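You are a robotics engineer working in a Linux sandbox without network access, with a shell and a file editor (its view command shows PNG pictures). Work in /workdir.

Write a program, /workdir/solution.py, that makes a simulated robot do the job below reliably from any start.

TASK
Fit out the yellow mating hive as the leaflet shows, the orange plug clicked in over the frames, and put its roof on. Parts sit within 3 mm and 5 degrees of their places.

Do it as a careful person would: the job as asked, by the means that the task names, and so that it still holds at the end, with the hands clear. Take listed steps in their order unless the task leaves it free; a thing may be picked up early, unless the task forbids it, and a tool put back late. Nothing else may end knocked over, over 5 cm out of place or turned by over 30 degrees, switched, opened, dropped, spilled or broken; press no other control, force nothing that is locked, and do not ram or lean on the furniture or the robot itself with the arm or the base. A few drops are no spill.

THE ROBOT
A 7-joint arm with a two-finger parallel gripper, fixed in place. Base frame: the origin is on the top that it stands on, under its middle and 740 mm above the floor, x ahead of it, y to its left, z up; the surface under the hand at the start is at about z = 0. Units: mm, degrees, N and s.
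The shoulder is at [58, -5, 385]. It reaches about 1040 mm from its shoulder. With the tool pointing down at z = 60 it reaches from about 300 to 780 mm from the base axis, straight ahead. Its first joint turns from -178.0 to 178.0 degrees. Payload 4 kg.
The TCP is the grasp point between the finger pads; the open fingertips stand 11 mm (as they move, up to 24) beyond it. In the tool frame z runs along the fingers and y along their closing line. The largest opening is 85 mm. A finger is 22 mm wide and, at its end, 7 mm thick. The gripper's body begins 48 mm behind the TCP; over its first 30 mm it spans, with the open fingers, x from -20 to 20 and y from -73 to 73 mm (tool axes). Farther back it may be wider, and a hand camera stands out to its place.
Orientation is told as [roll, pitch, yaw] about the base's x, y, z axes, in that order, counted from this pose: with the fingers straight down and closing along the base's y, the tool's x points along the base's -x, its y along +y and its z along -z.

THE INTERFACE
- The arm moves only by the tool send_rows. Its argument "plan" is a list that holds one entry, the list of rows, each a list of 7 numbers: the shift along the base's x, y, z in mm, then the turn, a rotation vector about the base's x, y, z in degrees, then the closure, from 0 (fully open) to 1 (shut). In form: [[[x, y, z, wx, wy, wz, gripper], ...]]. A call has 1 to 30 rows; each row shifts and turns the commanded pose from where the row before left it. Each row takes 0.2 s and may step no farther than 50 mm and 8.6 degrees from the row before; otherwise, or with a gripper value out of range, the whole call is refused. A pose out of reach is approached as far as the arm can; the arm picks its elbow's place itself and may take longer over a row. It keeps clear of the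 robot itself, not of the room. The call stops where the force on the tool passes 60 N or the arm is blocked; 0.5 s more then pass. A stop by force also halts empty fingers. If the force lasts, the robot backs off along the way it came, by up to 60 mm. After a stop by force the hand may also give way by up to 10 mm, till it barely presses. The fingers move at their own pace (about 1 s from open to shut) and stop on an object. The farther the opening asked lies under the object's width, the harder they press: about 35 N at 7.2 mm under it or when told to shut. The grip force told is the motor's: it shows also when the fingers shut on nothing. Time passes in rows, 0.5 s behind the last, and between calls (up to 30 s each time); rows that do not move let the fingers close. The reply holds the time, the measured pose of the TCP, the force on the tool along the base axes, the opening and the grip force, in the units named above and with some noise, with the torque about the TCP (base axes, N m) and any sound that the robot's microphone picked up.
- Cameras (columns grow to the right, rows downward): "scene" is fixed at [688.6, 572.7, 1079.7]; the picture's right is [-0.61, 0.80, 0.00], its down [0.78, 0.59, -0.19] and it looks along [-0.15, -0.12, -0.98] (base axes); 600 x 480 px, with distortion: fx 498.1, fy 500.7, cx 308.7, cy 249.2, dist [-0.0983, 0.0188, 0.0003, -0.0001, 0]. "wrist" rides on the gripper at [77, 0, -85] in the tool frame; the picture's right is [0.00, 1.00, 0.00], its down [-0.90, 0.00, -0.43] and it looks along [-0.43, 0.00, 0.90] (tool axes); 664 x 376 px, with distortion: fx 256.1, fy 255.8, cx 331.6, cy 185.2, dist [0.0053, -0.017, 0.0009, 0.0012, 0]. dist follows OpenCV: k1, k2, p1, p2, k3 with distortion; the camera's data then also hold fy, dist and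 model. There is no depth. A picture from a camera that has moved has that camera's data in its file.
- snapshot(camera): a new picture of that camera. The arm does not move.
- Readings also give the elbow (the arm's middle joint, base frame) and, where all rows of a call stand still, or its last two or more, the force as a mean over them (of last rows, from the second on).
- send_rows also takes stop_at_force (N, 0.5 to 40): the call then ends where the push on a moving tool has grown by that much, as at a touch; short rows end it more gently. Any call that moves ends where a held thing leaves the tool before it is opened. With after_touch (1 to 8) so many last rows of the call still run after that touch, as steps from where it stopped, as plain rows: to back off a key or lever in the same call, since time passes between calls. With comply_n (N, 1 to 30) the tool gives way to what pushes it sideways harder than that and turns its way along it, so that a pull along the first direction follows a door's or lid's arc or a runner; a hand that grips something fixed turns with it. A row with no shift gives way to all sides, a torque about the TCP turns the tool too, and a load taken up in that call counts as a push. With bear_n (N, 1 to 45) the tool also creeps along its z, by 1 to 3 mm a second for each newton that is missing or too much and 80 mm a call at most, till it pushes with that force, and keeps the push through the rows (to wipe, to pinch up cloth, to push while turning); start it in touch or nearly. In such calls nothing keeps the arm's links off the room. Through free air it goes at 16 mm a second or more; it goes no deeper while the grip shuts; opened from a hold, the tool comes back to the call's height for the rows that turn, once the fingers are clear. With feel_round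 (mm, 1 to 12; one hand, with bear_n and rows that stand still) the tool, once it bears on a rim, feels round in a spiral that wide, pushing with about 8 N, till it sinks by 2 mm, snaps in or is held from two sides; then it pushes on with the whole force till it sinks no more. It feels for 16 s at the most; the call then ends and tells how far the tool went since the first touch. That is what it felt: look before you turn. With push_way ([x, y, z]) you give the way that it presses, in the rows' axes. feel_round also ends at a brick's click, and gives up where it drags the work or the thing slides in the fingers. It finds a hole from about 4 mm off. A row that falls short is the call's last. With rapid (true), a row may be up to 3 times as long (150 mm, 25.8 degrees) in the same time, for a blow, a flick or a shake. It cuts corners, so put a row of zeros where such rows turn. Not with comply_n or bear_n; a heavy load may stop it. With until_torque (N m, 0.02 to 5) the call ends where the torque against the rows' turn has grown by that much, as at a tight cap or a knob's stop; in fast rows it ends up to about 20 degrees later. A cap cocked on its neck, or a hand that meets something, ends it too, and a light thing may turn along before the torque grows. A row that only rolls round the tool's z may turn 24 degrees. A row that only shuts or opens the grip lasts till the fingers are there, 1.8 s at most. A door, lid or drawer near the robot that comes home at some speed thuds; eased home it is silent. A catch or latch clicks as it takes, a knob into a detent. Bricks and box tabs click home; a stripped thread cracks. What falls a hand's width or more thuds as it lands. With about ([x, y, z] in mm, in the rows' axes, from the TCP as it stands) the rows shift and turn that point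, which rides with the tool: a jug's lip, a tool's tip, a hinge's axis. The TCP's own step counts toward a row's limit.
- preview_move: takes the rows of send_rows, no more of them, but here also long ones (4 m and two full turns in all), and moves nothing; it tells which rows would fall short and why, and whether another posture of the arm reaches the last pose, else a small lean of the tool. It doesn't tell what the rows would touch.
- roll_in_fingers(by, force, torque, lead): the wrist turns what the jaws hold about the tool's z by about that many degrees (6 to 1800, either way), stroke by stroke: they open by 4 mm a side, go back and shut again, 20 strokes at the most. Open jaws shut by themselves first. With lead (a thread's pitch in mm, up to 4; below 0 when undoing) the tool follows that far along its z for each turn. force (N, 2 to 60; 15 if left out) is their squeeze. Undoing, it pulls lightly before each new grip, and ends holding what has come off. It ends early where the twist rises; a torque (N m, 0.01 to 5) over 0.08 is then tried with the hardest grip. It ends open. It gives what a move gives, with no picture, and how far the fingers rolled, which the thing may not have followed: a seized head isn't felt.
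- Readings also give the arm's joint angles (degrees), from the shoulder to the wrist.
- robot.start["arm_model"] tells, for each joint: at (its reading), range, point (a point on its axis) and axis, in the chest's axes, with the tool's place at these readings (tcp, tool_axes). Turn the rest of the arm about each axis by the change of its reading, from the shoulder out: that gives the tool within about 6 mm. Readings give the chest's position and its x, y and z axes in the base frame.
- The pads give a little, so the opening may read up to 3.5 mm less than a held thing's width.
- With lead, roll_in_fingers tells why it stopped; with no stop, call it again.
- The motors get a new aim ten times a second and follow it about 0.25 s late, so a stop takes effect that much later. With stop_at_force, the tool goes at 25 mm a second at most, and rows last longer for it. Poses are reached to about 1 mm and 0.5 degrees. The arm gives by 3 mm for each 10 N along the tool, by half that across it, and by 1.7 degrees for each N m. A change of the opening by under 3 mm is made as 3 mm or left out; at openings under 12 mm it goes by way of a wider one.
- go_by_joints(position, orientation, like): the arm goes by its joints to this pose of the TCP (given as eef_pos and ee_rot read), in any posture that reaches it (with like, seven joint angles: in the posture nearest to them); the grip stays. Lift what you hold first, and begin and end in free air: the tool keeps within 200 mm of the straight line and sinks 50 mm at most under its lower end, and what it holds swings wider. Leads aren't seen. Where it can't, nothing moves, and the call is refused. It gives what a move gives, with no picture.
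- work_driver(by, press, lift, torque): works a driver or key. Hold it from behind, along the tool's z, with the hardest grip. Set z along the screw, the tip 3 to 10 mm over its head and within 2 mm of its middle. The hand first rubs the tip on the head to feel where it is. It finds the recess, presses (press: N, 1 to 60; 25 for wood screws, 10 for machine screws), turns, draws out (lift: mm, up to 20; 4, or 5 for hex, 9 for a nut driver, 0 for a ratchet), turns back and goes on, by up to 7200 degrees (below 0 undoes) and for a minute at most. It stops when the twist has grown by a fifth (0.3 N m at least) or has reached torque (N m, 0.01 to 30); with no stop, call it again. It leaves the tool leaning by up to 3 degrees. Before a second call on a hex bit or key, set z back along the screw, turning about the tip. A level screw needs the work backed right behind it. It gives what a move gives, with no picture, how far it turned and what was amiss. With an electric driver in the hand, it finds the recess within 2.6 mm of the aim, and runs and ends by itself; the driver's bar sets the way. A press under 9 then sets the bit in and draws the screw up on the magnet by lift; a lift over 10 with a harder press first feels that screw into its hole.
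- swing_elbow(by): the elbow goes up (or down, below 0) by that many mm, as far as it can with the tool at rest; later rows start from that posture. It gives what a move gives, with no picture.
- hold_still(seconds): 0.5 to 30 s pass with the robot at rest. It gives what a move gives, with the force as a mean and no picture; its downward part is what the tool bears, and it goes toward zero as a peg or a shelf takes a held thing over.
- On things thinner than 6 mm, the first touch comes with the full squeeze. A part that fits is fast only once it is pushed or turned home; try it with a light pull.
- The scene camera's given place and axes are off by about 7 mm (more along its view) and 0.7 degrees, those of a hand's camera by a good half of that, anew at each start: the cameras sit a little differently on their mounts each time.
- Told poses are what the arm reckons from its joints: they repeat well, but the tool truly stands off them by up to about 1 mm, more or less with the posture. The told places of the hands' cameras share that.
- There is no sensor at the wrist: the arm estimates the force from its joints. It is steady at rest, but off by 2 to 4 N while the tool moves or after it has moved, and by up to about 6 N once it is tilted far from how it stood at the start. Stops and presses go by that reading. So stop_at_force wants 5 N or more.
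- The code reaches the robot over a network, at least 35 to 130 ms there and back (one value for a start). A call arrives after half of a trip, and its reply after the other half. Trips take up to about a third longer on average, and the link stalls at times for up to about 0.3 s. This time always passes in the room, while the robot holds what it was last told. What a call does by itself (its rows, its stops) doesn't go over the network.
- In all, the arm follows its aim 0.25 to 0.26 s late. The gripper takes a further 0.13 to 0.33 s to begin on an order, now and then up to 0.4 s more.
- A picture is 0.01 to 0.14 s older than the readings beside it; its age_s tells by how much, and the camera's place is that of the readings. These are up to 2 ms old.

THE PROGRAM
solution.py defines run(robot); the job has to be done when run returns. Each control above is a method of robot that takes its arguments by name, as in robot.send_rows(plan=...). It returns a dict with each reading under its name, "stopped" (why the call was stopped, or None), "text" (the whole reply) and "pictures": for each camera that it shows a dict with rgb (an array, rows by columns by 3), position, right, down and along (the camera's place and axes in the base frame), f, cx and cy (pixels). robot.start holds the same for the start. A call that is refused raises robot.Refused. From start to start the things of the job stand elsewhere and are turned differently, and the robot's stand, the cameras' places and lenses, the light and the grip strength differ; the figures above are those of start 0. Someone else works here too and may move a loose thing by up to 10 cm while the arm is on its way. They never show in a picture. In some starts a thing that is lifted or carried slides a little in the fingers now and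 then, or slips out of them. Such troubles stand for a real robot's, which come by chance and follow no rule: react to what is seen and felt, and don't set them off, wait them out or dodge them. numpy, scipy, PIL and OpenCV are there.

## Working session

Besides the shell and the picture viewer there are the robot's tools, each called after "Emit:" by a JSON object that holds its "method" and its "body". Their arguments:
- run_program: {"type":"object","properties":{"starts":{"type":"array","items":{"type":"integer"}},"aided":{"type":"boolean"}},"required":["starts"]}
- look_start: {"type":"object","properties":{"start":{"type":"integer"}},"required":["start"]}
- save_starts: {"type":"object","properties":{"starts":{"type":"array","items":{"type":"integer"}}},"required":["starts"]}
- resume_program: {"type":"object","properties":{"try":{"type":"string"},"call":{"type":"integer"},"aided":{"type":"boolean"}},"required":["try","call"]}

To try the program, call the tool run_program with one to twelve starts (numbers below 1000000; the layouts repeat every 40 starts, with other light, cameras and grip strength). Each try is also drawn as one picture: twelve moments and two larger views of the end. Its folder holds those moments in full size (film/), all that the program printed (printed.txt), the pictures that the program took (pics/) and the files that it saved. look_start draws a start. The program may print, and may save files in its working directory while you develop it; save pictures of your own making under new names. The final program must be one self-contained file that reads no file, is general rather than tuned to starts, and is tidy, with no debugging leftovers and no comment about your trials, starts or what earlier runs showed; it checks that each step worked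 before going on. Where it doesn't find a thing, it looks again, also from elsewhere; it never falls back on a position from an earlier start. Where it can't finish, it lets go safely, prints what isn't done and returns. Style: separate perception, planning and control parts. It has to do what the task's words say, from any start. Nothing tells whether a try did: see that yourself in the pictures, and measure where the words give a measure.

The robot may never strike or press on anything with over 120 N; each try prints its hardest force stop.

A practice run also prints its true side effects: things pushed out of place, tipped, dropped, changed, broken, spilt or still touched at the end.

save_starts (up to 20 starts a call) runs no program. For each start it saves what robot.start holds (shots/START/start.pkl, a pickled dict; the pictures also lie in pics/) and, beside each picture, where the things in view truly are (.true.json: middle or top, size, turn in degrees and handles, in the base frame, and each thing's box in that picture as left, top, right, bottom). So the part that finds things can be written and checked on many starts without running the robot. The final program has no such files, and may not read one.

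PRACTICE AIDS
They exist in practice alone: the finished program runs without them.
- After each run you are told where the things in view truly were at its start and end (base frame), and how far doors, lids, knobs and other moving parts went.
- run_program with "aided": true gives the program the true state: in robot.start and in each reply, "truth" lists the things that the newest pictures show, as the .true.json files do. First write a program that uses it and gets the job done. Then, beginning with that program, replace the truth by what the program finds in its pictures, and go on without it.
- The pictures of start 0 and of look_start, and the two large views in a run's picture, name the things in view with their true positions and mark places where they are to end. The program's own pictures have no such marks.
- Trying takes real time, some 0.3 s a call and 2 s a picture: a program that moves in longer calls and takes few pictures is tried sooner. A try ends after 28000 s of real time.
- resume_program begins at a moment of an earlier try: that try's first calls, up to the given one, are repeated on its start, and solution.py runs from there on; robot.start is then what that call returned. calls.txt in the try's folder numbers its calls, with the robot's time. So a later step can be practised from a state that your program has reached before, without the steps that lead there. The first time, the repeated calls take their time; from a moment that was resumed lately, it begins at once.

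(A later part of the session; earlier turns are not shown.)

```bash
cd /workdir/dev; head -c 29000 p5_planning.py
```

```text
# =============================================================================
# Planning: the arm's kinematics, clearances, routes and grips
# =============================================================================

class Kinematics:
    """The arm as a chain of turning joints, stored for the upright posture in which all joints read zero."""

    def __init__(self, model, chest):
        self.low, self.high = np.array(model["range"], float).T
        self.points, self.axes = np.array(model["point"]) + chest, unit(np.array(model["axis"], float))
        self.tool = shift(*(np.array(model["tcp"]) + chest))
        self.tool[:3, :3] = Rotation.from_matrix(np.transpose(model["tool_axes"])).as_matrix()
        self.tool, self.points, self.axes = (a[0] for a in self.forward(-np.array([model["at"]])))
        self.shoulder = np.r_[self.points[0, :2], self.points[1, 2]]
        self.upper, self.fore, self.hand = np.diff([*self.points[[1, 3, 5], 2], self.tool[2, 3]])
        self.reach = self.upper + self.fore - 7

    def forward(self, postures):
        """Tool poses, and the points and axes of the joints, for an array of postures."""
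        angle = np.radians(postures)[:, :, None, None]
        frame, points, axes = np.tile(np.eye(4), (len(postures), 1, 1)), [], []
        for i, (point, axis) in enumerate(zip(self.points, self.axes)):
            points.append(frame[:, :3, :3] @ point + frame[:, :3, 3])
            axes.append(frame[:, :3, :3] @ axis)
            cross = np.cross(np.eye(3), axis)
            joint = np.eye(3) + np.sin(angle[:, i]) * cross + (1 - np.cos(angle[:, i])) * cross @ cross
            frame[:, :3, :3] = frame[:, :3, :3] @ joint
            frame[:, :3, 3] = points[-1] - frame[:, :3, :3] @ point
        return frame @ self.tool, np.stack(points, 1), np.stack(axes, 1)

    def approach(self, postures, pose, rounds):
        """The postures after least joint motion towards a tool pose, and whether they got there."""
        for _ in range(rounds):
            tool, points, axes = self.forward(postures)
            jacobian = np.concatenate([np.cross(axes, tool[:, None, :3, 3] - points) / 300, axes], 2)
            twist = np.cross(tool[:, :3, :3], pose[:3, :3], axisa=1, axisb=0).sum(1) / 2
            error = np.hstack([(pose[:3, 3] - tool[:, :3, 3]) / 300, twist])[..., None]
            step = jacobian @ np.linalg.solve(jacobian.transpose(0, 2, 1) @ jacobian + 1e-4 * np.eye(6), error)
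            postures = postures + np.degrees(step[..., 0])
        return postures, np.linalg.norm(error, axis=(1, 2)) < 0.01

    def wrist(self, pose):
        return pose[..., :3, 3] - self.hand * pose[..., :3, 2] - self.shoulder

    def slack(self, pose):
        """How far the wrist is inside the shell in which it works well."""
        wrist = self.wrist(pose)
        span = np.linalg.norm(wrist, axis=-1)
        return np.min([self.reach - span, span - 260, np.linalg.norm(wrist[..., :2], axis=-1) - 150], 0)

    def postures(self, pose):
        """Postures with the elbow more or less up that reach a tool pose."""
        if self.slack(pose) < 0:
            return np.zeros((0, 7))
        wrist = self.wrist(pose)
        span, way = np.linalg.norm(wrist), unit(wrist)
        up, swing = unit(UP - way[2] * way), np.radians(np.arange(-60, 61, 15))[:, None]
        cosine = (self.upper ** 2 + span ** 2 - self.fore ** 2) / (2 * self.upper * span)
        upper = cosine * way + np.sqrt(1 - cosine ** 2) * (np.cos(swing) * up + np.sin(swing) * np.cross(way, up))
        fore = (wrist - self.upper * upper) / self.fore
        hinge = unit(np.cross(upper, fore))
        upper_axes, fore_axes = (np.stack([np.cross(hinge, link), hinge, link], 2) for link in (upper, fore))
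        with warnings.catch_warnings():
            warnings.simplefilter("ignore")
            first = Rotation.from_matrix(upper_axes).as_euler("ZYZ", degrees=True) * (1, 1, -1)
            bend = fore_axes.transpose(0, 2, 1) @ pose[:3, :3] @ self.tool[:3, :3].T
            last = Rotation.from_matrix(bend).as_euler("ZYZ", degrees=True) * (-1, 1, -1)
        elbow = np.degrees(np.arccos(np.sum(upper * fore, 1)))[:, None]
        postures = np.vstack([np.hstack([first, elbow, c]) for c in (last, last * (1, -1, 1) + (180, 0, 180))])
        postures, reached = self.approach(postures, pose, 4)
        postures = (postures + 180) % 360 - 180
        return postures[reached & (self.margin(postures) > 0)]

    def margin(self, postures):
        """Degrees to spare before a joint comes too near its limit."""
        return np.minimum(postures - self.low, self.high - postures).min(-1) - 5

    def follow(self, postures, poses):
        """How postures change along a path of tool poses, as (paths, sound); the arm moves its joints least."""
        paths, sound = [postures], np.ones(len(postures), bool)
        for pose in poses:
            postures, reached = self.approach(postures, pose, 3)
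            allowed = np.minimum(self.margin(paths[0]) - 0.5, 0)
            sound &= reached & (self.margin(postures) > allowed) & (np.abs(postures - paths[-1]).max(1) < 25)
            paths.append(postures)
            if not sound.any():
                break
        return np.stack(paths, 1), sound

    def strain(self, paths):
        """A cost for paths of postures that come near limits or swing the elbow far aside."""
        return (np.maximum(25 - self.margin(paths), 0) ** 2 / 150 + (paths[..., 2] / 60) ** 2).max(-1)

    def links(self, postures):
        """Points along the middle of the arm, from the upper arm to the hand."""
        tool, points, _ = self.forward(postures)
        knots = [(points[:, 1] + points[:, 3]) / 2, points[:, 3], points[:, 5], tool[:, :3, 3] - 190 * tool[:, :3, 2]]
        return np.vstack([a + (b - a) * part for a, b in zip(knots, knots[1:]) for part in np.linspace(0, 1, 7)])

    def bodies(self, posture):
        """The links as rods."""
        tool, points, _ = (a[0] for a in self.forward(np.array([posture])))
        knots, result = [points[1], points[3], points[5], tool[:3, 3] - 150 * tool[:3, 2]], []
        for a, b in zip(knots, knots[1:]):
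            way = unit(b - a)
            pose = shift(*a) @ turn(*unit(np.cross(UP, way)) * np.degrees(np.arccos(way[2])))
            result.append((Shape(rods=[(0, 0, 52, -45, np.linalg.norm(b - a) + 20, ROBOT)]), pose))
        return result


def hand_clearance(tool, opening, bodies, enough=8.0):
    """The clearance of the hand; the palm, which is known less well, needs 4 mm more than the fingers."""
    fingers = clearance(carry(tool, finger_shape(round(opening)).skin(4)), bodies, enough)
    if fingers < 0:
        return fingers
    return min(fingers, clearance(carry(tool, palm_shape(round(opening)).skin(12)), bodies, enough + 4) - 4)


class Router:
    """Finds ways for the hand, and for what it holds, among the things."""

    def __init__(self, kinematics, bodies, opening, load=None):
        self.arm, self.bodies = kinematics, bodies
        parts = [finger_shape(round(opening)).skin(12), palm_shape(round(opening)).skin(25)]
        self.points = np.vstack(parts + ([] if load is None else [carry(load[1], load[0].skin(15))]))

    def free(self, poses, enough=25.0):
        return min(clearance(carry(pose, self.points), self.bodies, enough) for pose in poses)

    def arm_room(self, path):
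        """The clearance of the arm's links in these postures, beyond what they need."""
        return clearance(self.arm.links(path), [body for body in self.bodies if body[0] is not STAND], 70.0) - 62

    def aloft(self, pose, level):
        """The pose raised till hand and load are above a level, and drawn back within easy reach."""
        lift = max(level - carry(pose, self.points)[:, 2].min(), 0)
        wrist = self.arm.wrist(raised(pose, lift))
        radius = np.hypot(*wrist[:2])
        limit = np.sqrt(max(min(self.arm.reach, np.linalg.norm(self.arm.wrist(pose)) + 25) ** 2 - wrist[2] ** 2, 9e4))
        return shift(*(wrist[:2] * (min(radius, limit) / radius - 1)), lift) @ pose

    def sweep(self, a, b, extra_turn):
        """Poses from a to b with the wrist circling the shoulder, and the hand turning about the vertical."""
        z, w = Rotation.from_matrix(b[:3, :3] @ a[:3, :3].T).as_quat()[2:]
        spin = (np.degrees(2 * np.arctan2(z, w)) + 180) % 360 - 180
        spin -= 360 * np.sign(spin) * extra_turn
        lean = rotvec(turn(z=-spin) @ b @ inverse(a))
        start, end = (np.array([np.hypot(*self.arm.wrist(pose)[:2]), heading(self.arm.wrist(pose)), pose[2, 3]])
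                      for pose in (a, b))
        way = end - start
        angle = np.hypot(spin, np.linalg.norm(lean))
        count = int(max((np.hypot(way[0], way[2]) + 10 * abs(way[1]) + 3 * np.linalg.norm(lean)) / 42, angle / 7.5)) + 1
        poses = [a]
        for part in np.arange(1, count + 1) / count:
            radius, bearing, height = start + way * part
            pose = turn(z=spin * part) @ turn(*lean * part) @ a
            pose[:3, 3] = self.arm.shoulder + carry(turn(z=bearing), (radius, 0, 0)) + self.arm.hand * pose[:3, 2]
            pose[2, 3] = height
            poses.append(pose)
        return through(poses, 47.0)

    def ways(self, start, end):
        """Free ways between two poses, the shortest first; each is a list of legs."""
        ends = [self.free([start]), self.free([end])]
        for level, extra_turn in itertools.product((0, 137, 175, 230, 310), (0, 1)):
            a, b = self.aloft(start, level), self.aloft(end, level)
            legs = [line(start, a), self.sweep(a, b, extra_turn), line(b, end)]
            if self.free(legs[1]) > (20 if apart(a, b)[0] > 100 else min(20, min(ends) - 2)) \
                    and all(self.free(leg) > min(15, room - 2) for leg, room in zip(legs[::2], ends)):
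                yield legs

    def route(self, postures, start, end, onward=()):
        """The best (strain, legs, first posture) by which one of the postures gets to `end` and on from there."""
        options = []
        for legs in itertools.islice(self.ways(start, end), 6):
            poses = sum(legs, []) + through([end, *onward])
            paths, sound = self.arm.follow(postures, poses)
            for path in sorted(paths[sound], key=self.arm.strain)[:3]:
                if self.arm_room(path) > min(self.arm_room(path[:1]) - 3, 0):
                    options.append((self.arm.strain(path) + len(poses) / 40, legs, path[0]))
                    break
            if options and options[-1][0] < 2.5:
                break
        return min(options, key=lambda option: option[0], default=None)

    def hub(self, pose):
        """A pose high over the bench, near the given one, at which the arm may change its posture."""
        pose = self.aloft(pose, 340)
        wrist = self.arm.wrist(pose)
        radius = np.hypot(*wrist[:2])
        return shift(*(wrist[:2] * (np.clip(radius, 400, 520) / radius - 1))) @ pose

    def plain(self, first, last):
        """Whether turning all joints evenly from one posture to another keeps the tool near its line, and free."""
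        path = np.linspace(first, last, 20)
        poses = self.arm.forward(path)[0]
        points = poses[:, :3, 3]
        stray = cdist(points, np.linspace(points[0], points[-1], 20)).min(1).max()
        sinking = points[[0, -1], 2].min() - points[:, 2].min()
        return stray < 180 and sinking < 40 and self.arm.margin(last) > 0 \
            and self.arm_room(path) > min(self.arm_room(path[:1]) - 3, 0) \
            and self.free(poses) > min(self.free(poses[:1]) - 3, 20)

    def stations(self, first, last):
        """Postures after `first`, up to `last`, with plain turns of the joints between them; or None."""
        for count, in_line in ((2, False), (3, True), (5, True), (4, False), (6, False)):
            postures = list(np.linspace(first, last, count))
            if in_line:
                poses = self.arm.forward(np.array(postures))[0]
                poses[:, :3, 3] = np.linspace(poses[0, :3, 3], poses[-1, :3, 3], count)
                postures = [self.arm.approach(posture[None], pose, 6)[0][0] for posture, pose in zip(postures, poses)]
            if all(map(self.plain, postures, postures[1:])):
                return postures[1:]
        return None

    def swings(self, posture, hubs, end, onward):
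        """Changes of posture after which the arm gets to `end`, as (stations, route from the last of them)."""
        for hub in hubs:
            postures = [other for other in self.arm.postures(hub) if self.arm_room(other[None]) > 5]
            while postures and (route := self.route(np.array(postures), hub, end, onward)):
                stations = self.stations(posture, route[2])
                if stations:
                    yield stations, route
                postures = [other for other in postures if np.abs(other - route[2]).max() > 20]


class Grip:
    """A way to hold a thing: the tool's pose in the thing's frame, before and after the fingers close."""

    PAD = np.stack(np.meshgrid(np.arange(-10, 11, 2.0), [0.0], -np.arange(1, 36, 2.0)), -1).reshape(-1, 3)

    def __init__(self, shape, tip, width, twist):
        self.width, self.twist, self.tool = width, twist, tip @ shift(z=-fingertip(width))
        touching = np.ones(len(self.PAD), bool)
        for side in (-1, 1):
            inner, outer = (carry(tip, self.PAD + (0, side * (width / 2 + offset), 0)) for offset in (-0.5, 1.0))
            touching &= (shape.distance(inner) < 0) & (shape.distance(outer) > 0)
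        self.pinch = carry(tip, self.PAD[touching].mean(0) if touching.any() else np.zeros(3))
        self.cost = 7 / np.sqrt(touching.sum()) + abs(twist) / 8 if touching.sum() > 3 else np.inf
        self.before = turned_about(self.tool, self.pinch, z=twist)
        self.lever = shape.centre - self.pinch

    def poorness(self, *poses):
        """A cost for small pads and for the torque of the thing's weight about the closing line in these poses."""
        return self.cost + max(abs(np.cross(self.lever, pose[2, :3]) @ self.tool[:3, 1]) for pose in poses) / 15

    def suits(self, rest):
        """Whether the hand comes from above, and clears the table, while the thing rests on it in this pose."""
        tool = rest @ self.tool
        return tool[2, 2] < -0.3 and hand_clearance(tool, self.width + 5, []) >= 0.8


@functools.lru_cache(None)
def grips_at(shape, handle, levels):
    """All grips on a handle in which the hand touches the shape with its pads alone.

    Each of the `levels` is the row of a resting pose that gives heights over the table; it adds the depth of
    grip at which the fingertips just clear the table then.
    """
    grips, aside = [], shift(z=1000)
    frame = shift(*handle.point) @ {"x": turn(z=90), "y": turn(), "z": turn(x=90)}[handle.closing] @ TOOL_DOWN
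    fingers = finger_shape(round(handle.width + 5)).skin(40) - (0, 0, fingertip(handle.width))
    for slide, tilt, side in itertools.product(handle.slides, handle.tilts, (0, 180)):
        line_up = frame @ shift(x=slide) @ turn(y=tilt) @ turn(z=side)
        deepest = [(1.6 - (fingers @ row[:3]).min() - row[3]) / row[2] for row in levels @ line_up if row[2] < -0.3]
        for bite in {12, 8, 5, 2, -1, -4} | {round(bite, 1) for bite in deepest if -7 < bite < 8}:
            tip = line_up @ shift(z=bite)
            grip = Grip(shape, tip, handle.width, 0)
            if grip.cost < 4 and hand_clearance(aside @ grip.tool, grip.width + 4, [(shape, aside)], 2.0) > 1.2:
                grips += [Grip(shape, tip, handle.width, twist) if twist else grip for twist in handle.twists]
    return grips


def grips_of(thing, handles):
    levels = tuple(tuple(rest[2]) for rest in thing.attitudes)
    return [grip for handle in handles for grip in grips_at(thing.shape, handle, levels)]


class Choice:
    """Grips for one end of a move; `rate` gives a grip's cost there, which is endless if it cannot be used."""

    def __init__(self, grips, pose, rate):
        self.grips, self.rate = sorted(grips, key=lambda grip: grip.poorness(pose)), functools.lru_cache(None)(rate)

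    def spread(self, rest):
        """For each turn of the hand the best usable grip that suits a rest, as {grip: cost}."""
        found = {}
        for grip in self.grips:
            kind = tuple(np.round(grip.before[:3, :3], 2).flat)
            if kind not in found and grip.suits(rest) and self.rate(grip) < np.inf:
                found[kind] = grip
        return {grip: grip.cost + self.rate(grip) for grip in found.values()}


HOVER = 70.0
SLANTS = [carry(turn(z=yaw), (1, 0, 1)) for yaw in range(0, 360, 45)]

# A held thing is brought to `entry` mm over its place, and measured again `low` mm over it.
# `local` is the pose in the frame of the thing that takes it, if that is not the table.
Place = collections.namedtuple("Place", "pose entry low cost local", defaults=[30.0, 8.0, 0.0, None])
# The hand comes and goes with this opening along `way`, a vector that rises by 1.
Room = collections.namedtuple("Room", "cost opening way")
Plan = collections.namedtuple("Plan", "cost grip start place taking leaving onward")


class Planner:
    """Chooses how to take a thing so that it can be brought to one of several places."""

    def __init__(self, kinematics, kit):
        self.arm, self.kit = kinematics, kit
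        self.failures = []  # tool poses that have given trouble

    @staticmethod
    def lifts(thing, start, bodies):
        """The ways, as (cost, way), along which a thing can be lifted from where it is."""
        skin, own = carry(start, thing.shape.skin(6)), start[:3, 2] / max(start[2, 2], 0.1)
        ways = [(0.0, own)] * int(0.9 < start[2, 2] < 0.999) + [(0.0, UP)] + [(1.5, way) for way in SLANTS]
        enough = min(clearance(skin + UP, bodies, 1.0), 1.0) - 1.5
        free = [(cost, way) for cost, way in ways
                if all(clearance(skin + height * way, bodies, 1.0) > enough for height in (6, 15, 30, 50, HOVER))]
        return free or ways[:1]

    def room(self, tool, width, margins, bodies, own, ways=((0.0, UP),)):
        """The best room for the hand to come to a tool pose round the body `own`, or to leave it."""
        best, shut = Room(np.inf, None, UP), hand_clearance(tool, width, bodies)
        for margin in margins if shut >= 0.8 else ():
            opening = min(width + 2 * margin, 85)
            least = min(shut, hand_clearance(tool, opening, bodies))
            for cost, way in ways if least >= 0.8 else ():
                stroke = (raised(tool, height, way) for height in (0, 12, 30, 50, HOVER))
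                if all(hand_clearance(pose, opening, bodies + [own], 1.0) >= 0.8 for pose in stroke):
                    cost += 2 / least + 1.5 / margin + 3 * sum(within(tool, other, 30, 17) for other in self.failures)
                    best = Room(cost, opening, way) if cost < best.cost else best
                    break
            if least > 5 and best.opening:
                break
        return best

    def taking(self, thing, start, grip, bodies, ways):
        """The room for picking a thing up; a twisted grip also needs room for the thing to turn."""
        for share in (0.5, 1.0) if grip.twist else ():
            turned = start @ turned_about(np.eye(4), grip.pinch, z=share * grip.twist)
            if clearance(carry(turned, thing.shape.skin(15)) + 4 * UP, bodies, 4.0) < 3:
                return Room(np.inf, None, UP)
        margins = (30, 20) if grip.twist else (9, 6, 4, 2.5)
        return self.room(start @ grip.before, grip.width, margins, bodies, (thing.shape, start), ways)

    def leaving(self, thing, place, grip, bodies):
        return self.room(place.pose @ grip.tool, grip.width, (6, 4, 2.5), bodies, (thing.shape, place.pose))

    def ease(self, tools, height):
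        """A cost for how near the limits of reach a vertical stroke above each tool pose lies."""
        slack = np.minimum(self.arm.slack(tools), self.arm.slack(raised(tools, height)))
        cost = 6 / (np.abs(slack) + 6) + 0.8 * (1 + tools[..., 2, 2])
        return np.where((slack < 0) | (tools[..., 2, 2] > -0.3), np.inf, cost)

    def stroke(self, tool, top, router):
        """The postures in which the arm can go down to a tool pose, and up again."""
        paths, sound = self.arm.follow(self.arm.postures(top), through([top, tool, top]))
        return np.array([path[0] for path in paths[sound] if router.arm_room(path) > 0]).reshape(-1, 7)

    def carrying(self, thing, grip, pick, way, place, bodies):
        """A cost for the arm's postures from the pick to the place, and the way if it needs no change of posture."""
        router = Router(self.arm, bodies, grip.width, (thing.shape, inverse(grip.tool)))
        put, hover = place.pose @ grip.tool, raised(pick, HOVER, way)
        postures = self.stroke(pick, hover, router)
        if not len(postures) or not len(self.stroke(put, raised(put, place.entry), router)):
            return np.inf, []
        route = router.route(postures, hover, raised(put, place.entry), [put])
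        return (2.5, []) if route is None else (min(route[0] / 4, 2.0), sum(route[1], []) + [put])

    def plan(self, thing, start, places, grips):
        """The best plan to bring a thing from a pose to one of the places with one of the grips, or None."""
        bodies = self.kit.obstacles(thing)
        costs = np.array([self.ease(place.pose @ np.array([grip.tool for grip in grips]), place.entry) + place.cost
                          for place in places])
        costs += self.ease(start @ np.array([grip.before for grip in grips]), HOVER)
        costs += [grip.poorness(start, places[0].pose) for grip in grips]
        ways, rooms, plans = self.lifts(thing, start, bodies), {}, []
        for index, number in zip(*np.unravel_index(np.argsort(costs, axis=None), costs.shape)):
            cost, grip, place = costs[index, number], grips[number], places[index]
            best = min((plan.cost for plan in plans), default=np.inf)
            if cost + 1.0 >= best or len(plans) > 12:
                break
            taking = rooms[number] = rooms.get(number) or self.taking(thing, start, grip, bodies, ways)
            if cost + taking.cost < best:
                leaving = self.leaving(thing, place, grip, bodies)
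                cost += taking.cost + leaving.cost
                if cost < best:
                    strain, onward = self.carrying(thing, grip, start @ grip.before, taking.way, place, bodies)
                    if strain < np.inf:
                        plans.append(Plan(cost + strain, grip, start, place, taking, leaving, onward))
        return min(plans, key=lambda plan: plan.cost, default=None)

    def takers(self, thing, handles):
        """The choice of grips for picking a thing up."""
        start, bodies = thing.pose, self.kit.obstacles(thing)
        ways = self.lifts(thing, start, bodies)

        def rate(grip):
            cost = self.ease(start @ grip.before, HOVER)
            return cost + self.taking(thing, start, grip, bodies, ways).cost if cost < np.inf else cost
        return Choice(grips_of(thing, handles), start, rate)

    def givers(self, fitting):
        """The choice of grips for putting a part in its seat."""
        thing, bodies, (places, grips) = fitting.thing, self.kit.obstacles(fitting.thing), self.seats(fitting)

        def rate(grip):
            eases = [self.ease(place.pose @ grip.tool, place.entry) + place.cost for place in places]
            costs = (eases[i] + self.leaving(thing, places[i], grip, bodies).cost
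                     for i in np.argsort(eases)[:5] if eases[i] < np.inf)
            return next((cost for cost in costs if cost < np.inf), np.inf)
        return Choice([grip for grip in grips if not grip.twist], places[0].pose, rate)

    def lodgings(self, thing, rests, choices, gap):
        """Poses on the table, `gap` clear of all else, with grips of each choice in easy reach, and those grips."""
        start, centre, steps = thing.pose, thing.shape.centre, np.arange(-1000, 1001, 40)
        bodies, skin, margin = self.kit.obstacles(thing), thing.shape.skin(20), 0.5 * thing.shape.radius
        sites = [shift(*site) for site in thing.centre[:2] + np.array(list(itertools.product(steps, steps)))
                 if self.kit.inland(site) > margin + 10
                 and clearance(np.array([[*site, 5], [*site, 50]]), bodies, margin, table=False) >= margin]
        options, tried = [], []
        for rest in rests:
            hands = list(itertools.takewhile(len, (choice.spread(rest) for choice in choices)))
            if len(hands) < len(choices):
                continue
            turns = [turn(z=yaw) @ shift(*-carry(rest, centre)[:2]) @ rest for yaw in range(0, 360, 20)]
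            poses = (np.reshape(sites, (-1, 1, 4, 4)) @ np.array(turns)).reshape(-1, 4, 4)
            costs = np.linalg.norm((poses - start)[:, :3] @ np.r_[centre, 1], axis=1) / 500
            costs += np.linalg.norm(rotvec(poses @ inverse(start)), axis=1) / 300
            for hand in hands:
                eases = np.array([self.ease(poses @ grip.tool, HOVER) + cost for grip, cost in hand.items()])
                costs += np.minimum(np.sort(eases, axis=0)[:3], eases.min(0) + 3).mean(0)
            options += [(cost, pose, hands) for cost, pose in zip(costs, poses) if cost < np.inf]
        for _, pose, hands in sorted(options, key=lambda option: option[0]):
            if not any(within(pose, other, 50, 30) for other in tried) \
                    and clearance(carry(pose, skin), bodies, gap, table=False) >= gap:
                tried.append(pose)
                yield pose, [list(hand) for hand in hands]

    def stage(self, fitting, handles):
        """A plan that lays a part down on the table where it can be taken to its seat, or None."""
        thing, places, plans = fitting.thing, self.seats(fitting)[0], []
        lodgings = self.lodgings(thing, thing.attitudes, [self.takers(thing, handles), self.givers(fitting)], 20)
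        for pose, (takers, givers) in itertools.islice(lodgings, 150):
            second = self.plan(thing, pose, places, givers)
            first = second and self.plan(thing, thing.pose, [Place(pose)], takers)
            if first:
                plans.append(first._replace(cost=first.cost + second.cost))
            if len(plans) >= 5:
                break
        return min(plans, key=lambda plan: plan.cost, default=None)

    def choose(self, fitting, handles):
        """A plan that takes a part to its seat, or else by one of the handles to the table, or None."""
        return self.plan(fitting.thing, fitting.thing.pose, *self.seats(fitting)) or self.stage(fitting, handles)

    @staticmethod
    def seats(fitting):
        """The places at which a part may be let go, and the grips in which the camera sees it go in."""
        places = [place._replace(pose=fitting.base.pose @ place.pose, local=place.pose) for place in fitting.places]
        return places, [grip for grip in grips_of(fitting.thing, fitting.thing.handles)
                        if fitting.sight((grip.tool @ WRIST_MOUNT)[:3, 3])]

    def ready_rests(self, fitting):
        """The ways of resting on the table from which a part can be taken straight to its seat."""
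        givers = self.givers(fitting)
        return [rest for rest in fitting.thing.attitudes if givers.spread(rest)]

    def clear_away(self, thing, ready):
        """A plan that lays a thing down in the open, as few turns from one of the ready rests as may be; or None."""
        start, takers = thing.pose, self.takers(thing, thing.handles + thing.spares)
        turners = [grip for grip in grips_of(thing, thing.handles) if any(map(grip.suits, ready))]
        near = [rest for rest in thing.attitudes if any(grip.suits(rest) for grip in turners)]
        as_it_is = raised(start, -carry(start, thing.shape.skin(6))[:, 2].min())
        for rests, gap in itertools.product((ready, near, thing.attitudes, [as_it_is]), (70, 45, 25)):
            for pose, (grips,) in itertools.islice(self.lodgings(thing, rests, [takers], gap), 25):
                plan = not within(pose, start, 60, 40) and self.plan(thing, start, [Place(pose)], grips)
                if plan:
                    return plan
        return None

    def rake(self, thing, pose):
        """Tool poses between which the shut fingertips, bearing on a thing, draw it towards the open; or None."""
        bodies, skin, options = self.kit.obstacles(thing), carry(thing.pose, thing.shape.skin(8)) + 3 * UP, []
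        floor = skin * (1, 1, 0) + 20 * UP
        for bearing in range(0, 360, 15):
            way = carry(turn(z=bearing), (1, 0, 0))
            for length in range(10, 161, 10):
                end = thing.centre + length * way
                if clearance(skin + length * way, bodies, 1.0) < 0.5 \
                        or self.kit.inland(end) < min(self.kit.inla
```

```bash
cd /workdir/dev; tail -c +29001 p5_planning.py; cat p6_control.py
```

```text
nd(thing.centre) + 0.2 * length, 40):
                    break
                if length >= 40:
                    options.append((length / 8 - clearance(floor + length * way, bodies, 70.0, False), length * way))
        for _, stroke in sorted(options, key=lambda option: option[0])[:12]:
            for lead in (20, 0, 35):
                above = thing.centre + lead * unit(stroke) + 200 * UP
                depth = thing.shape.cast(carry(inverse(thing.pose), above), -thing.pose[None, 2, :3])[0][0]
                for tool in self.pokes(above - depth * UP, pose, bodies)[:8] if depth < np.inf else ():
                    drawn = shift(*stroke) @ tool
                    if all(hand_clearance(raised(step, 5), 0, bodies) > 3 and self.arm.slack(step) > 0
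                           for step in through([raised(tool, HOVER), tool, drawn, raised(drawn, HOVER)], 15)):
                        return tool, drawn
        return None

    def drag(self, thing, goal):
        """A plan that slides a thing over the table to a pose, or None."""
        bodies, skin, plans = self.kit.obstacles(thing), thing.shape.skin(12), []
        gaps = [clearance(carry(pose, skin), bodies, 10.0, table=False) for pose in between(thing.pose, goal, 4)]
        if min(gaps) < 6 or self.kit.inland(goal[:2, 3]) < 60:
            return None
        for grip in grips_of(thing, thing.handles):
            pick, put = thing.pose @ grip.tool, goal @ grip.tool
            cost = self.ease(pick, HOVER) + self.ease(put, HOVER) + grip.cost + np.linalg.norm(grip.lever) / 100
            if cost < min((plan.cost for plan in plans), default=np.inf) and hand_clearance(put, 20, bodies) > 5:
                others = [body for body in self.kit.obstacles() if body[0] is not thing.shape]
                room = self.room(pick, grip.width, (5,), others, (thing.shape, thing.pose))
                plans.append(Plan(cost + room.cost, grip, thing.pose, Place(goal), room, room, [put]))
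        return min((plan for plan in plans if plan.cost < np.inf), key=lambda plan: plan.cost, default=None)

    def shunt(self, fitting, home):
        """A plan that slides the hive to a pose near `home` in which a part can be fitted, or None."""
        hive, start, goals, options = self.kit.hive, self.kit.hive.pose, [], []
        seat = inverse(start) @ fitting.base.pose @ fitting.seat
        for distance, bearing, yaw in itertools.product((20, 38), range(0, 360, 45), (0, -12, 12, -23, 23)):
            goal = turned_about(home, carry(home, HIVE.centre), z=yaw)
            goal[:3, 3] += carry(turn(z=bearing), (distance, 0, 0))
            far = np.linalg.norm(((goal @ seat)[:3, 3] - self.arm.shoulder)[:2])
            goals.append((apart(goal, start) @ np.array([0.01, 0.02]) + max(far - 600, 0) / 25, goal))
        for cost, goal in sorted(goals, key=lambda option: option[0]):
            drag = self.drag(hive, goal)
            hive.pose = goal
            plan = drag and self.choose(fitting, fitting.thing.handles)
            hive.pose = start
            if plan:
                options.append(drag._replace(cost=cost + plan.cost))
            if len(options) >= 5:
                break
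        return min(options, key=lambda plan: plan.cost, default=None)

    def vantages(self, target, distance, pose, earlier=()):
        """Tool poses from which the wrist camera sees a point anew; those near the given pose come first."""
        bodies, options, gaze = self.kit.obstacles(self.kit.hand), [], unit(np.array([-0.25, 0, 1]))
        for yaw, tilt in itertools.product(range(0, 360, 20), (-15, 0, 15, 30, 45)):
            tool = turn(z=yaw) @ turn(y=tilt) @ TOOL_DOWN
            sight = tool[:3, :3] @ gaze
            tool[:3, 3] = target - distance * sight - tool[:3, :3] @ WRIST_MOUNT[:3, 3]
            if self.arm.slack(tool) > 5:
                beam = target - np.linspace(0.3, 1, 20)[:, None] * distance * sight
                cost = apart(tool, pose)[1] / 150 + 3 * (1 + sight[2]) + 20 / self.arm.slack(tool)
                cost += sum(2 * (apart(tool, other)[1] < 55) + 2 * (other[:3, :3] @ gaze @ sight > 0.92)
                            for other in earlier)
                options.append((cost + 2 * (clearance(beam, bodies, 25.0) < 20), tool))
        options.sort(key=lambda option: option[0])
        return [tool for _, tool in options if hand_clearance(tool, 85, bodies, 30.0) >= 25]

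    def pokes(self, point, pose, bodies):
        """Tool poses in which the shut fingertips bear on a point from above; the easiest come first."""
        options = []
        for yaw, tilt in itertools.product(range(0, 360, 20), range(-40, 41, 10)):
            edge = shift(-11 * np.sign(tilt), 0, -fingertip(0))
            tool = shift(*point) @ turn(z=yaw) @ TOOL_DOWN @ turn(y=-tilt) @ edge
            cost = self.ease(tool, 40) + abs(tilt) / 20 + apart(tool, pose)[1] / 200
            if cost < np.inf and hand_clearance(raised(tool, 5), 0, bodies) > 3:
                options.append((cost, tool))
        return [tool for _, tool in sorted(options, key=lambda option: option[0])]


# =============================================================================
# Control: moving the arm, working the fingers, taking pictures
# =============================================================================

class Trouble(Exception):
    """A step has not gone as planned."""


class Dropped(Trouble):
    """The held thing has left the fingers."""


class Hopeless(Trouble):
    """Trying again would not help."""


def ramped_strides(length, top, gain):
    """The lengths of the rows of one call, which grow and shrink by `gain`, and cover at most this length."""
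    for count in range(1, 31):
        rank = np.arange(1, count + 1)
        strides = np.minimum(gain * np.minimum(rank, rank[::-1]), top)
        if strides.sum() >= length:
            break
    return strides * min(length / strides.sum(), 1.0)


class Control:
    """The robot, commanded by poses. `aim` is the commanded pose, and `pose` the measured one."""

    def __init__(self, robot, hand):
        self.robot, self.hand, self.clicked = robot, hand, False
        self.note(robot.start)
        self.aim = self.pose
        self.arm = Kinematics(robot.start["arm_model"], np.array(robot.start["chest position"]))
        self.cameras = {"wrist": Camera([3, 3, 3, 0.4, 0.4, 0.4]), "scene": Camera([8, 8, 12, 0.7, 0.7, 0.7])}
        self.closure = float(np.clip(1 - self.opening / 85, 0, 1))

    def note(self, reading):
        self.reading, self.hand.pose = reading, pose_of_reading(reading)
        self.clicked |= bool(re.search(r"heard:.*(snap|click)", reading.get("text") or ""))

    @property
    def pose(self):
        return self.hand.pose

    @property
    def posture(self):
        return np.array(self.reading["joint angles"], float)

    @property
    def opening(self):
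        return self.reading["gripper_width"]

    def send(self, steps, **options):
        rows = [[float(value) for value in step] + [self.closure] for step in steps]
        self.note(self.robot.send_rows(plan=[rows], **options))
        stop = self.reading["stopped"] or ("out of reach" if "out of reach" in self.reading["text"] else "")
        self.aim = self.pose if stop else functools.reduce(nudged, steps, self.aim)
        if "left the tool" in stop:
            raise Dropped("it slipped out of the fingers")
        return stop

    def feel(self, poses, stride=45.0, **options):
        """Move through the poses, starting and ending gently; why the move was stopped, if it was."""
        path = [self.aim] + list(poses)
        marks = np.cumsum([0] + [max(apart(a, b) * np.array([1, 5.5])) + 1e-6 for a, b in zip(path, path[1:])])
        stretch = max(np.hypot(*self.arm.wrist(pose)[:2]) for pose in path)
        gain, done, stop = np.interp(stretch, (560, 660), (12, 4)), 0.0, ""
        while done < marks[-1] - 1e-7 and not stop:
            places = done + np.cumsum(ramped_strides(marks[-1] - done, stride, gain))
            numbers = np.interp(places, marks, np.arange(len(path))) - 1e-9
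            rows = [nudged(path[int(n)], n % 1 * difference(path[int(n) + 1], path[int(n)])) for n in numbers]
            done, stop = places[-1], self.send([difference(b, a) for a, b in zip([self.aim] + rows, rows)], **options)
        return stop

    def move(self, poses, stride=45.0):
        """Move through free air. If the outstretched arm stalls, it goes on from where it has got to."""
        for _ in range(4):
            path, idle = through([self.aim] + poses, 5), np.array(self.reading["force"])
            stop = self.feel(poses, stride)
            pushed = np.linalg.norm(self.reading["force"] - idle) > 15
            if "blocked" not in stop or pushed or self.arm.slack(self.pose) > 60:
                break
            done = np.argmin([apart(self.pose, pose)[0] for pose in path])
            poses = [shift(*(self.pose - path[done])[:2, 3]) @ pose for pose in path[done:]]
        if not stop and apart(self.pose, poses[-1])[0] > 2:
            stop = self.send([np.zeros(6)])
            self.aim = self.pose
        if self.reading["stopped"] or apart(self.pose, poses[-1])[0] > 12:
            raise Trouble(f"the arm did not get through ({stop})")

    def settle(self, pose):
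        """Move straight to a pose, and correct what is missing."""
        self.move([pose], 20)
        for _ in range(2):
            if not within(self.pose, pose, 0.3, 0.15):
                self.aim = self.pose
                self.move([pose])

    def press(self, most):
        """Push down ever harder, giving way to the sides, till something clicks or the force is reached."""
        idle = np.array(self.reading["force"])
        for _ in range(20):
            force = self.reading["force"] - idle
            if self.clicked or force[2] > most or self.send([np.r_[0.15 * force[:2], -1.5, 0, 0, 0]] * 2):
                break

    def swing(self, posture):
        """Go by the joints to a posture in free air; whether the arm has found a way."""
        pose = self.arm.forward(posture[None])[0][0]
        try:
            self.note(self.robot.go_by_joints(position=pose[:3, 3].tolist(), like=posture.tolist(),
                                              orientation=angles_of_pose(pose).tolist()))
        except self.robot.Refused:
            return False
        self.aim = self.pose
        if self.reading["stopped"]:
            raise Trouble(f"the arm did not get through ({self.reading['stopped']})")
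        return True

    def set_opening(self, opening):
        self.closure = float(np.clip(1 - opening / 85, 0, 1))
        self.send([np.zeros(6)])

    def look(self, name):
        self.send([np.zeros(6)])
        return self.view(name, self.robot.snapshot(camera=name)["pictures"][name])

    def view(self, name, picture):
        tool, opening = self.pose.copy(), round(min(self.opening, 85))
        if name == "wrist":
            axes = np.c_[picture["right"], picture["down"], picture["along"]]
            tool[:3, :3] = Rotation.from_matrix(axes @ WRIST_MOUNT[:3, :3].T).as_matrix()
            self.hand.pose = tool
            hand = [(finger_shape(opening), tool), (knuckle_shape(opening), tool)]
            return View(picture, self.cameras[name], hand, tool)
        robot = [(finger_shape(opening), tool), (palm_shape(opening), tool), (STAND, np.eye(4)), (POLE, np.eye(4))]
        return View(picture, self.cameras[name], robot + self.arm.bodies(self.posture))
```

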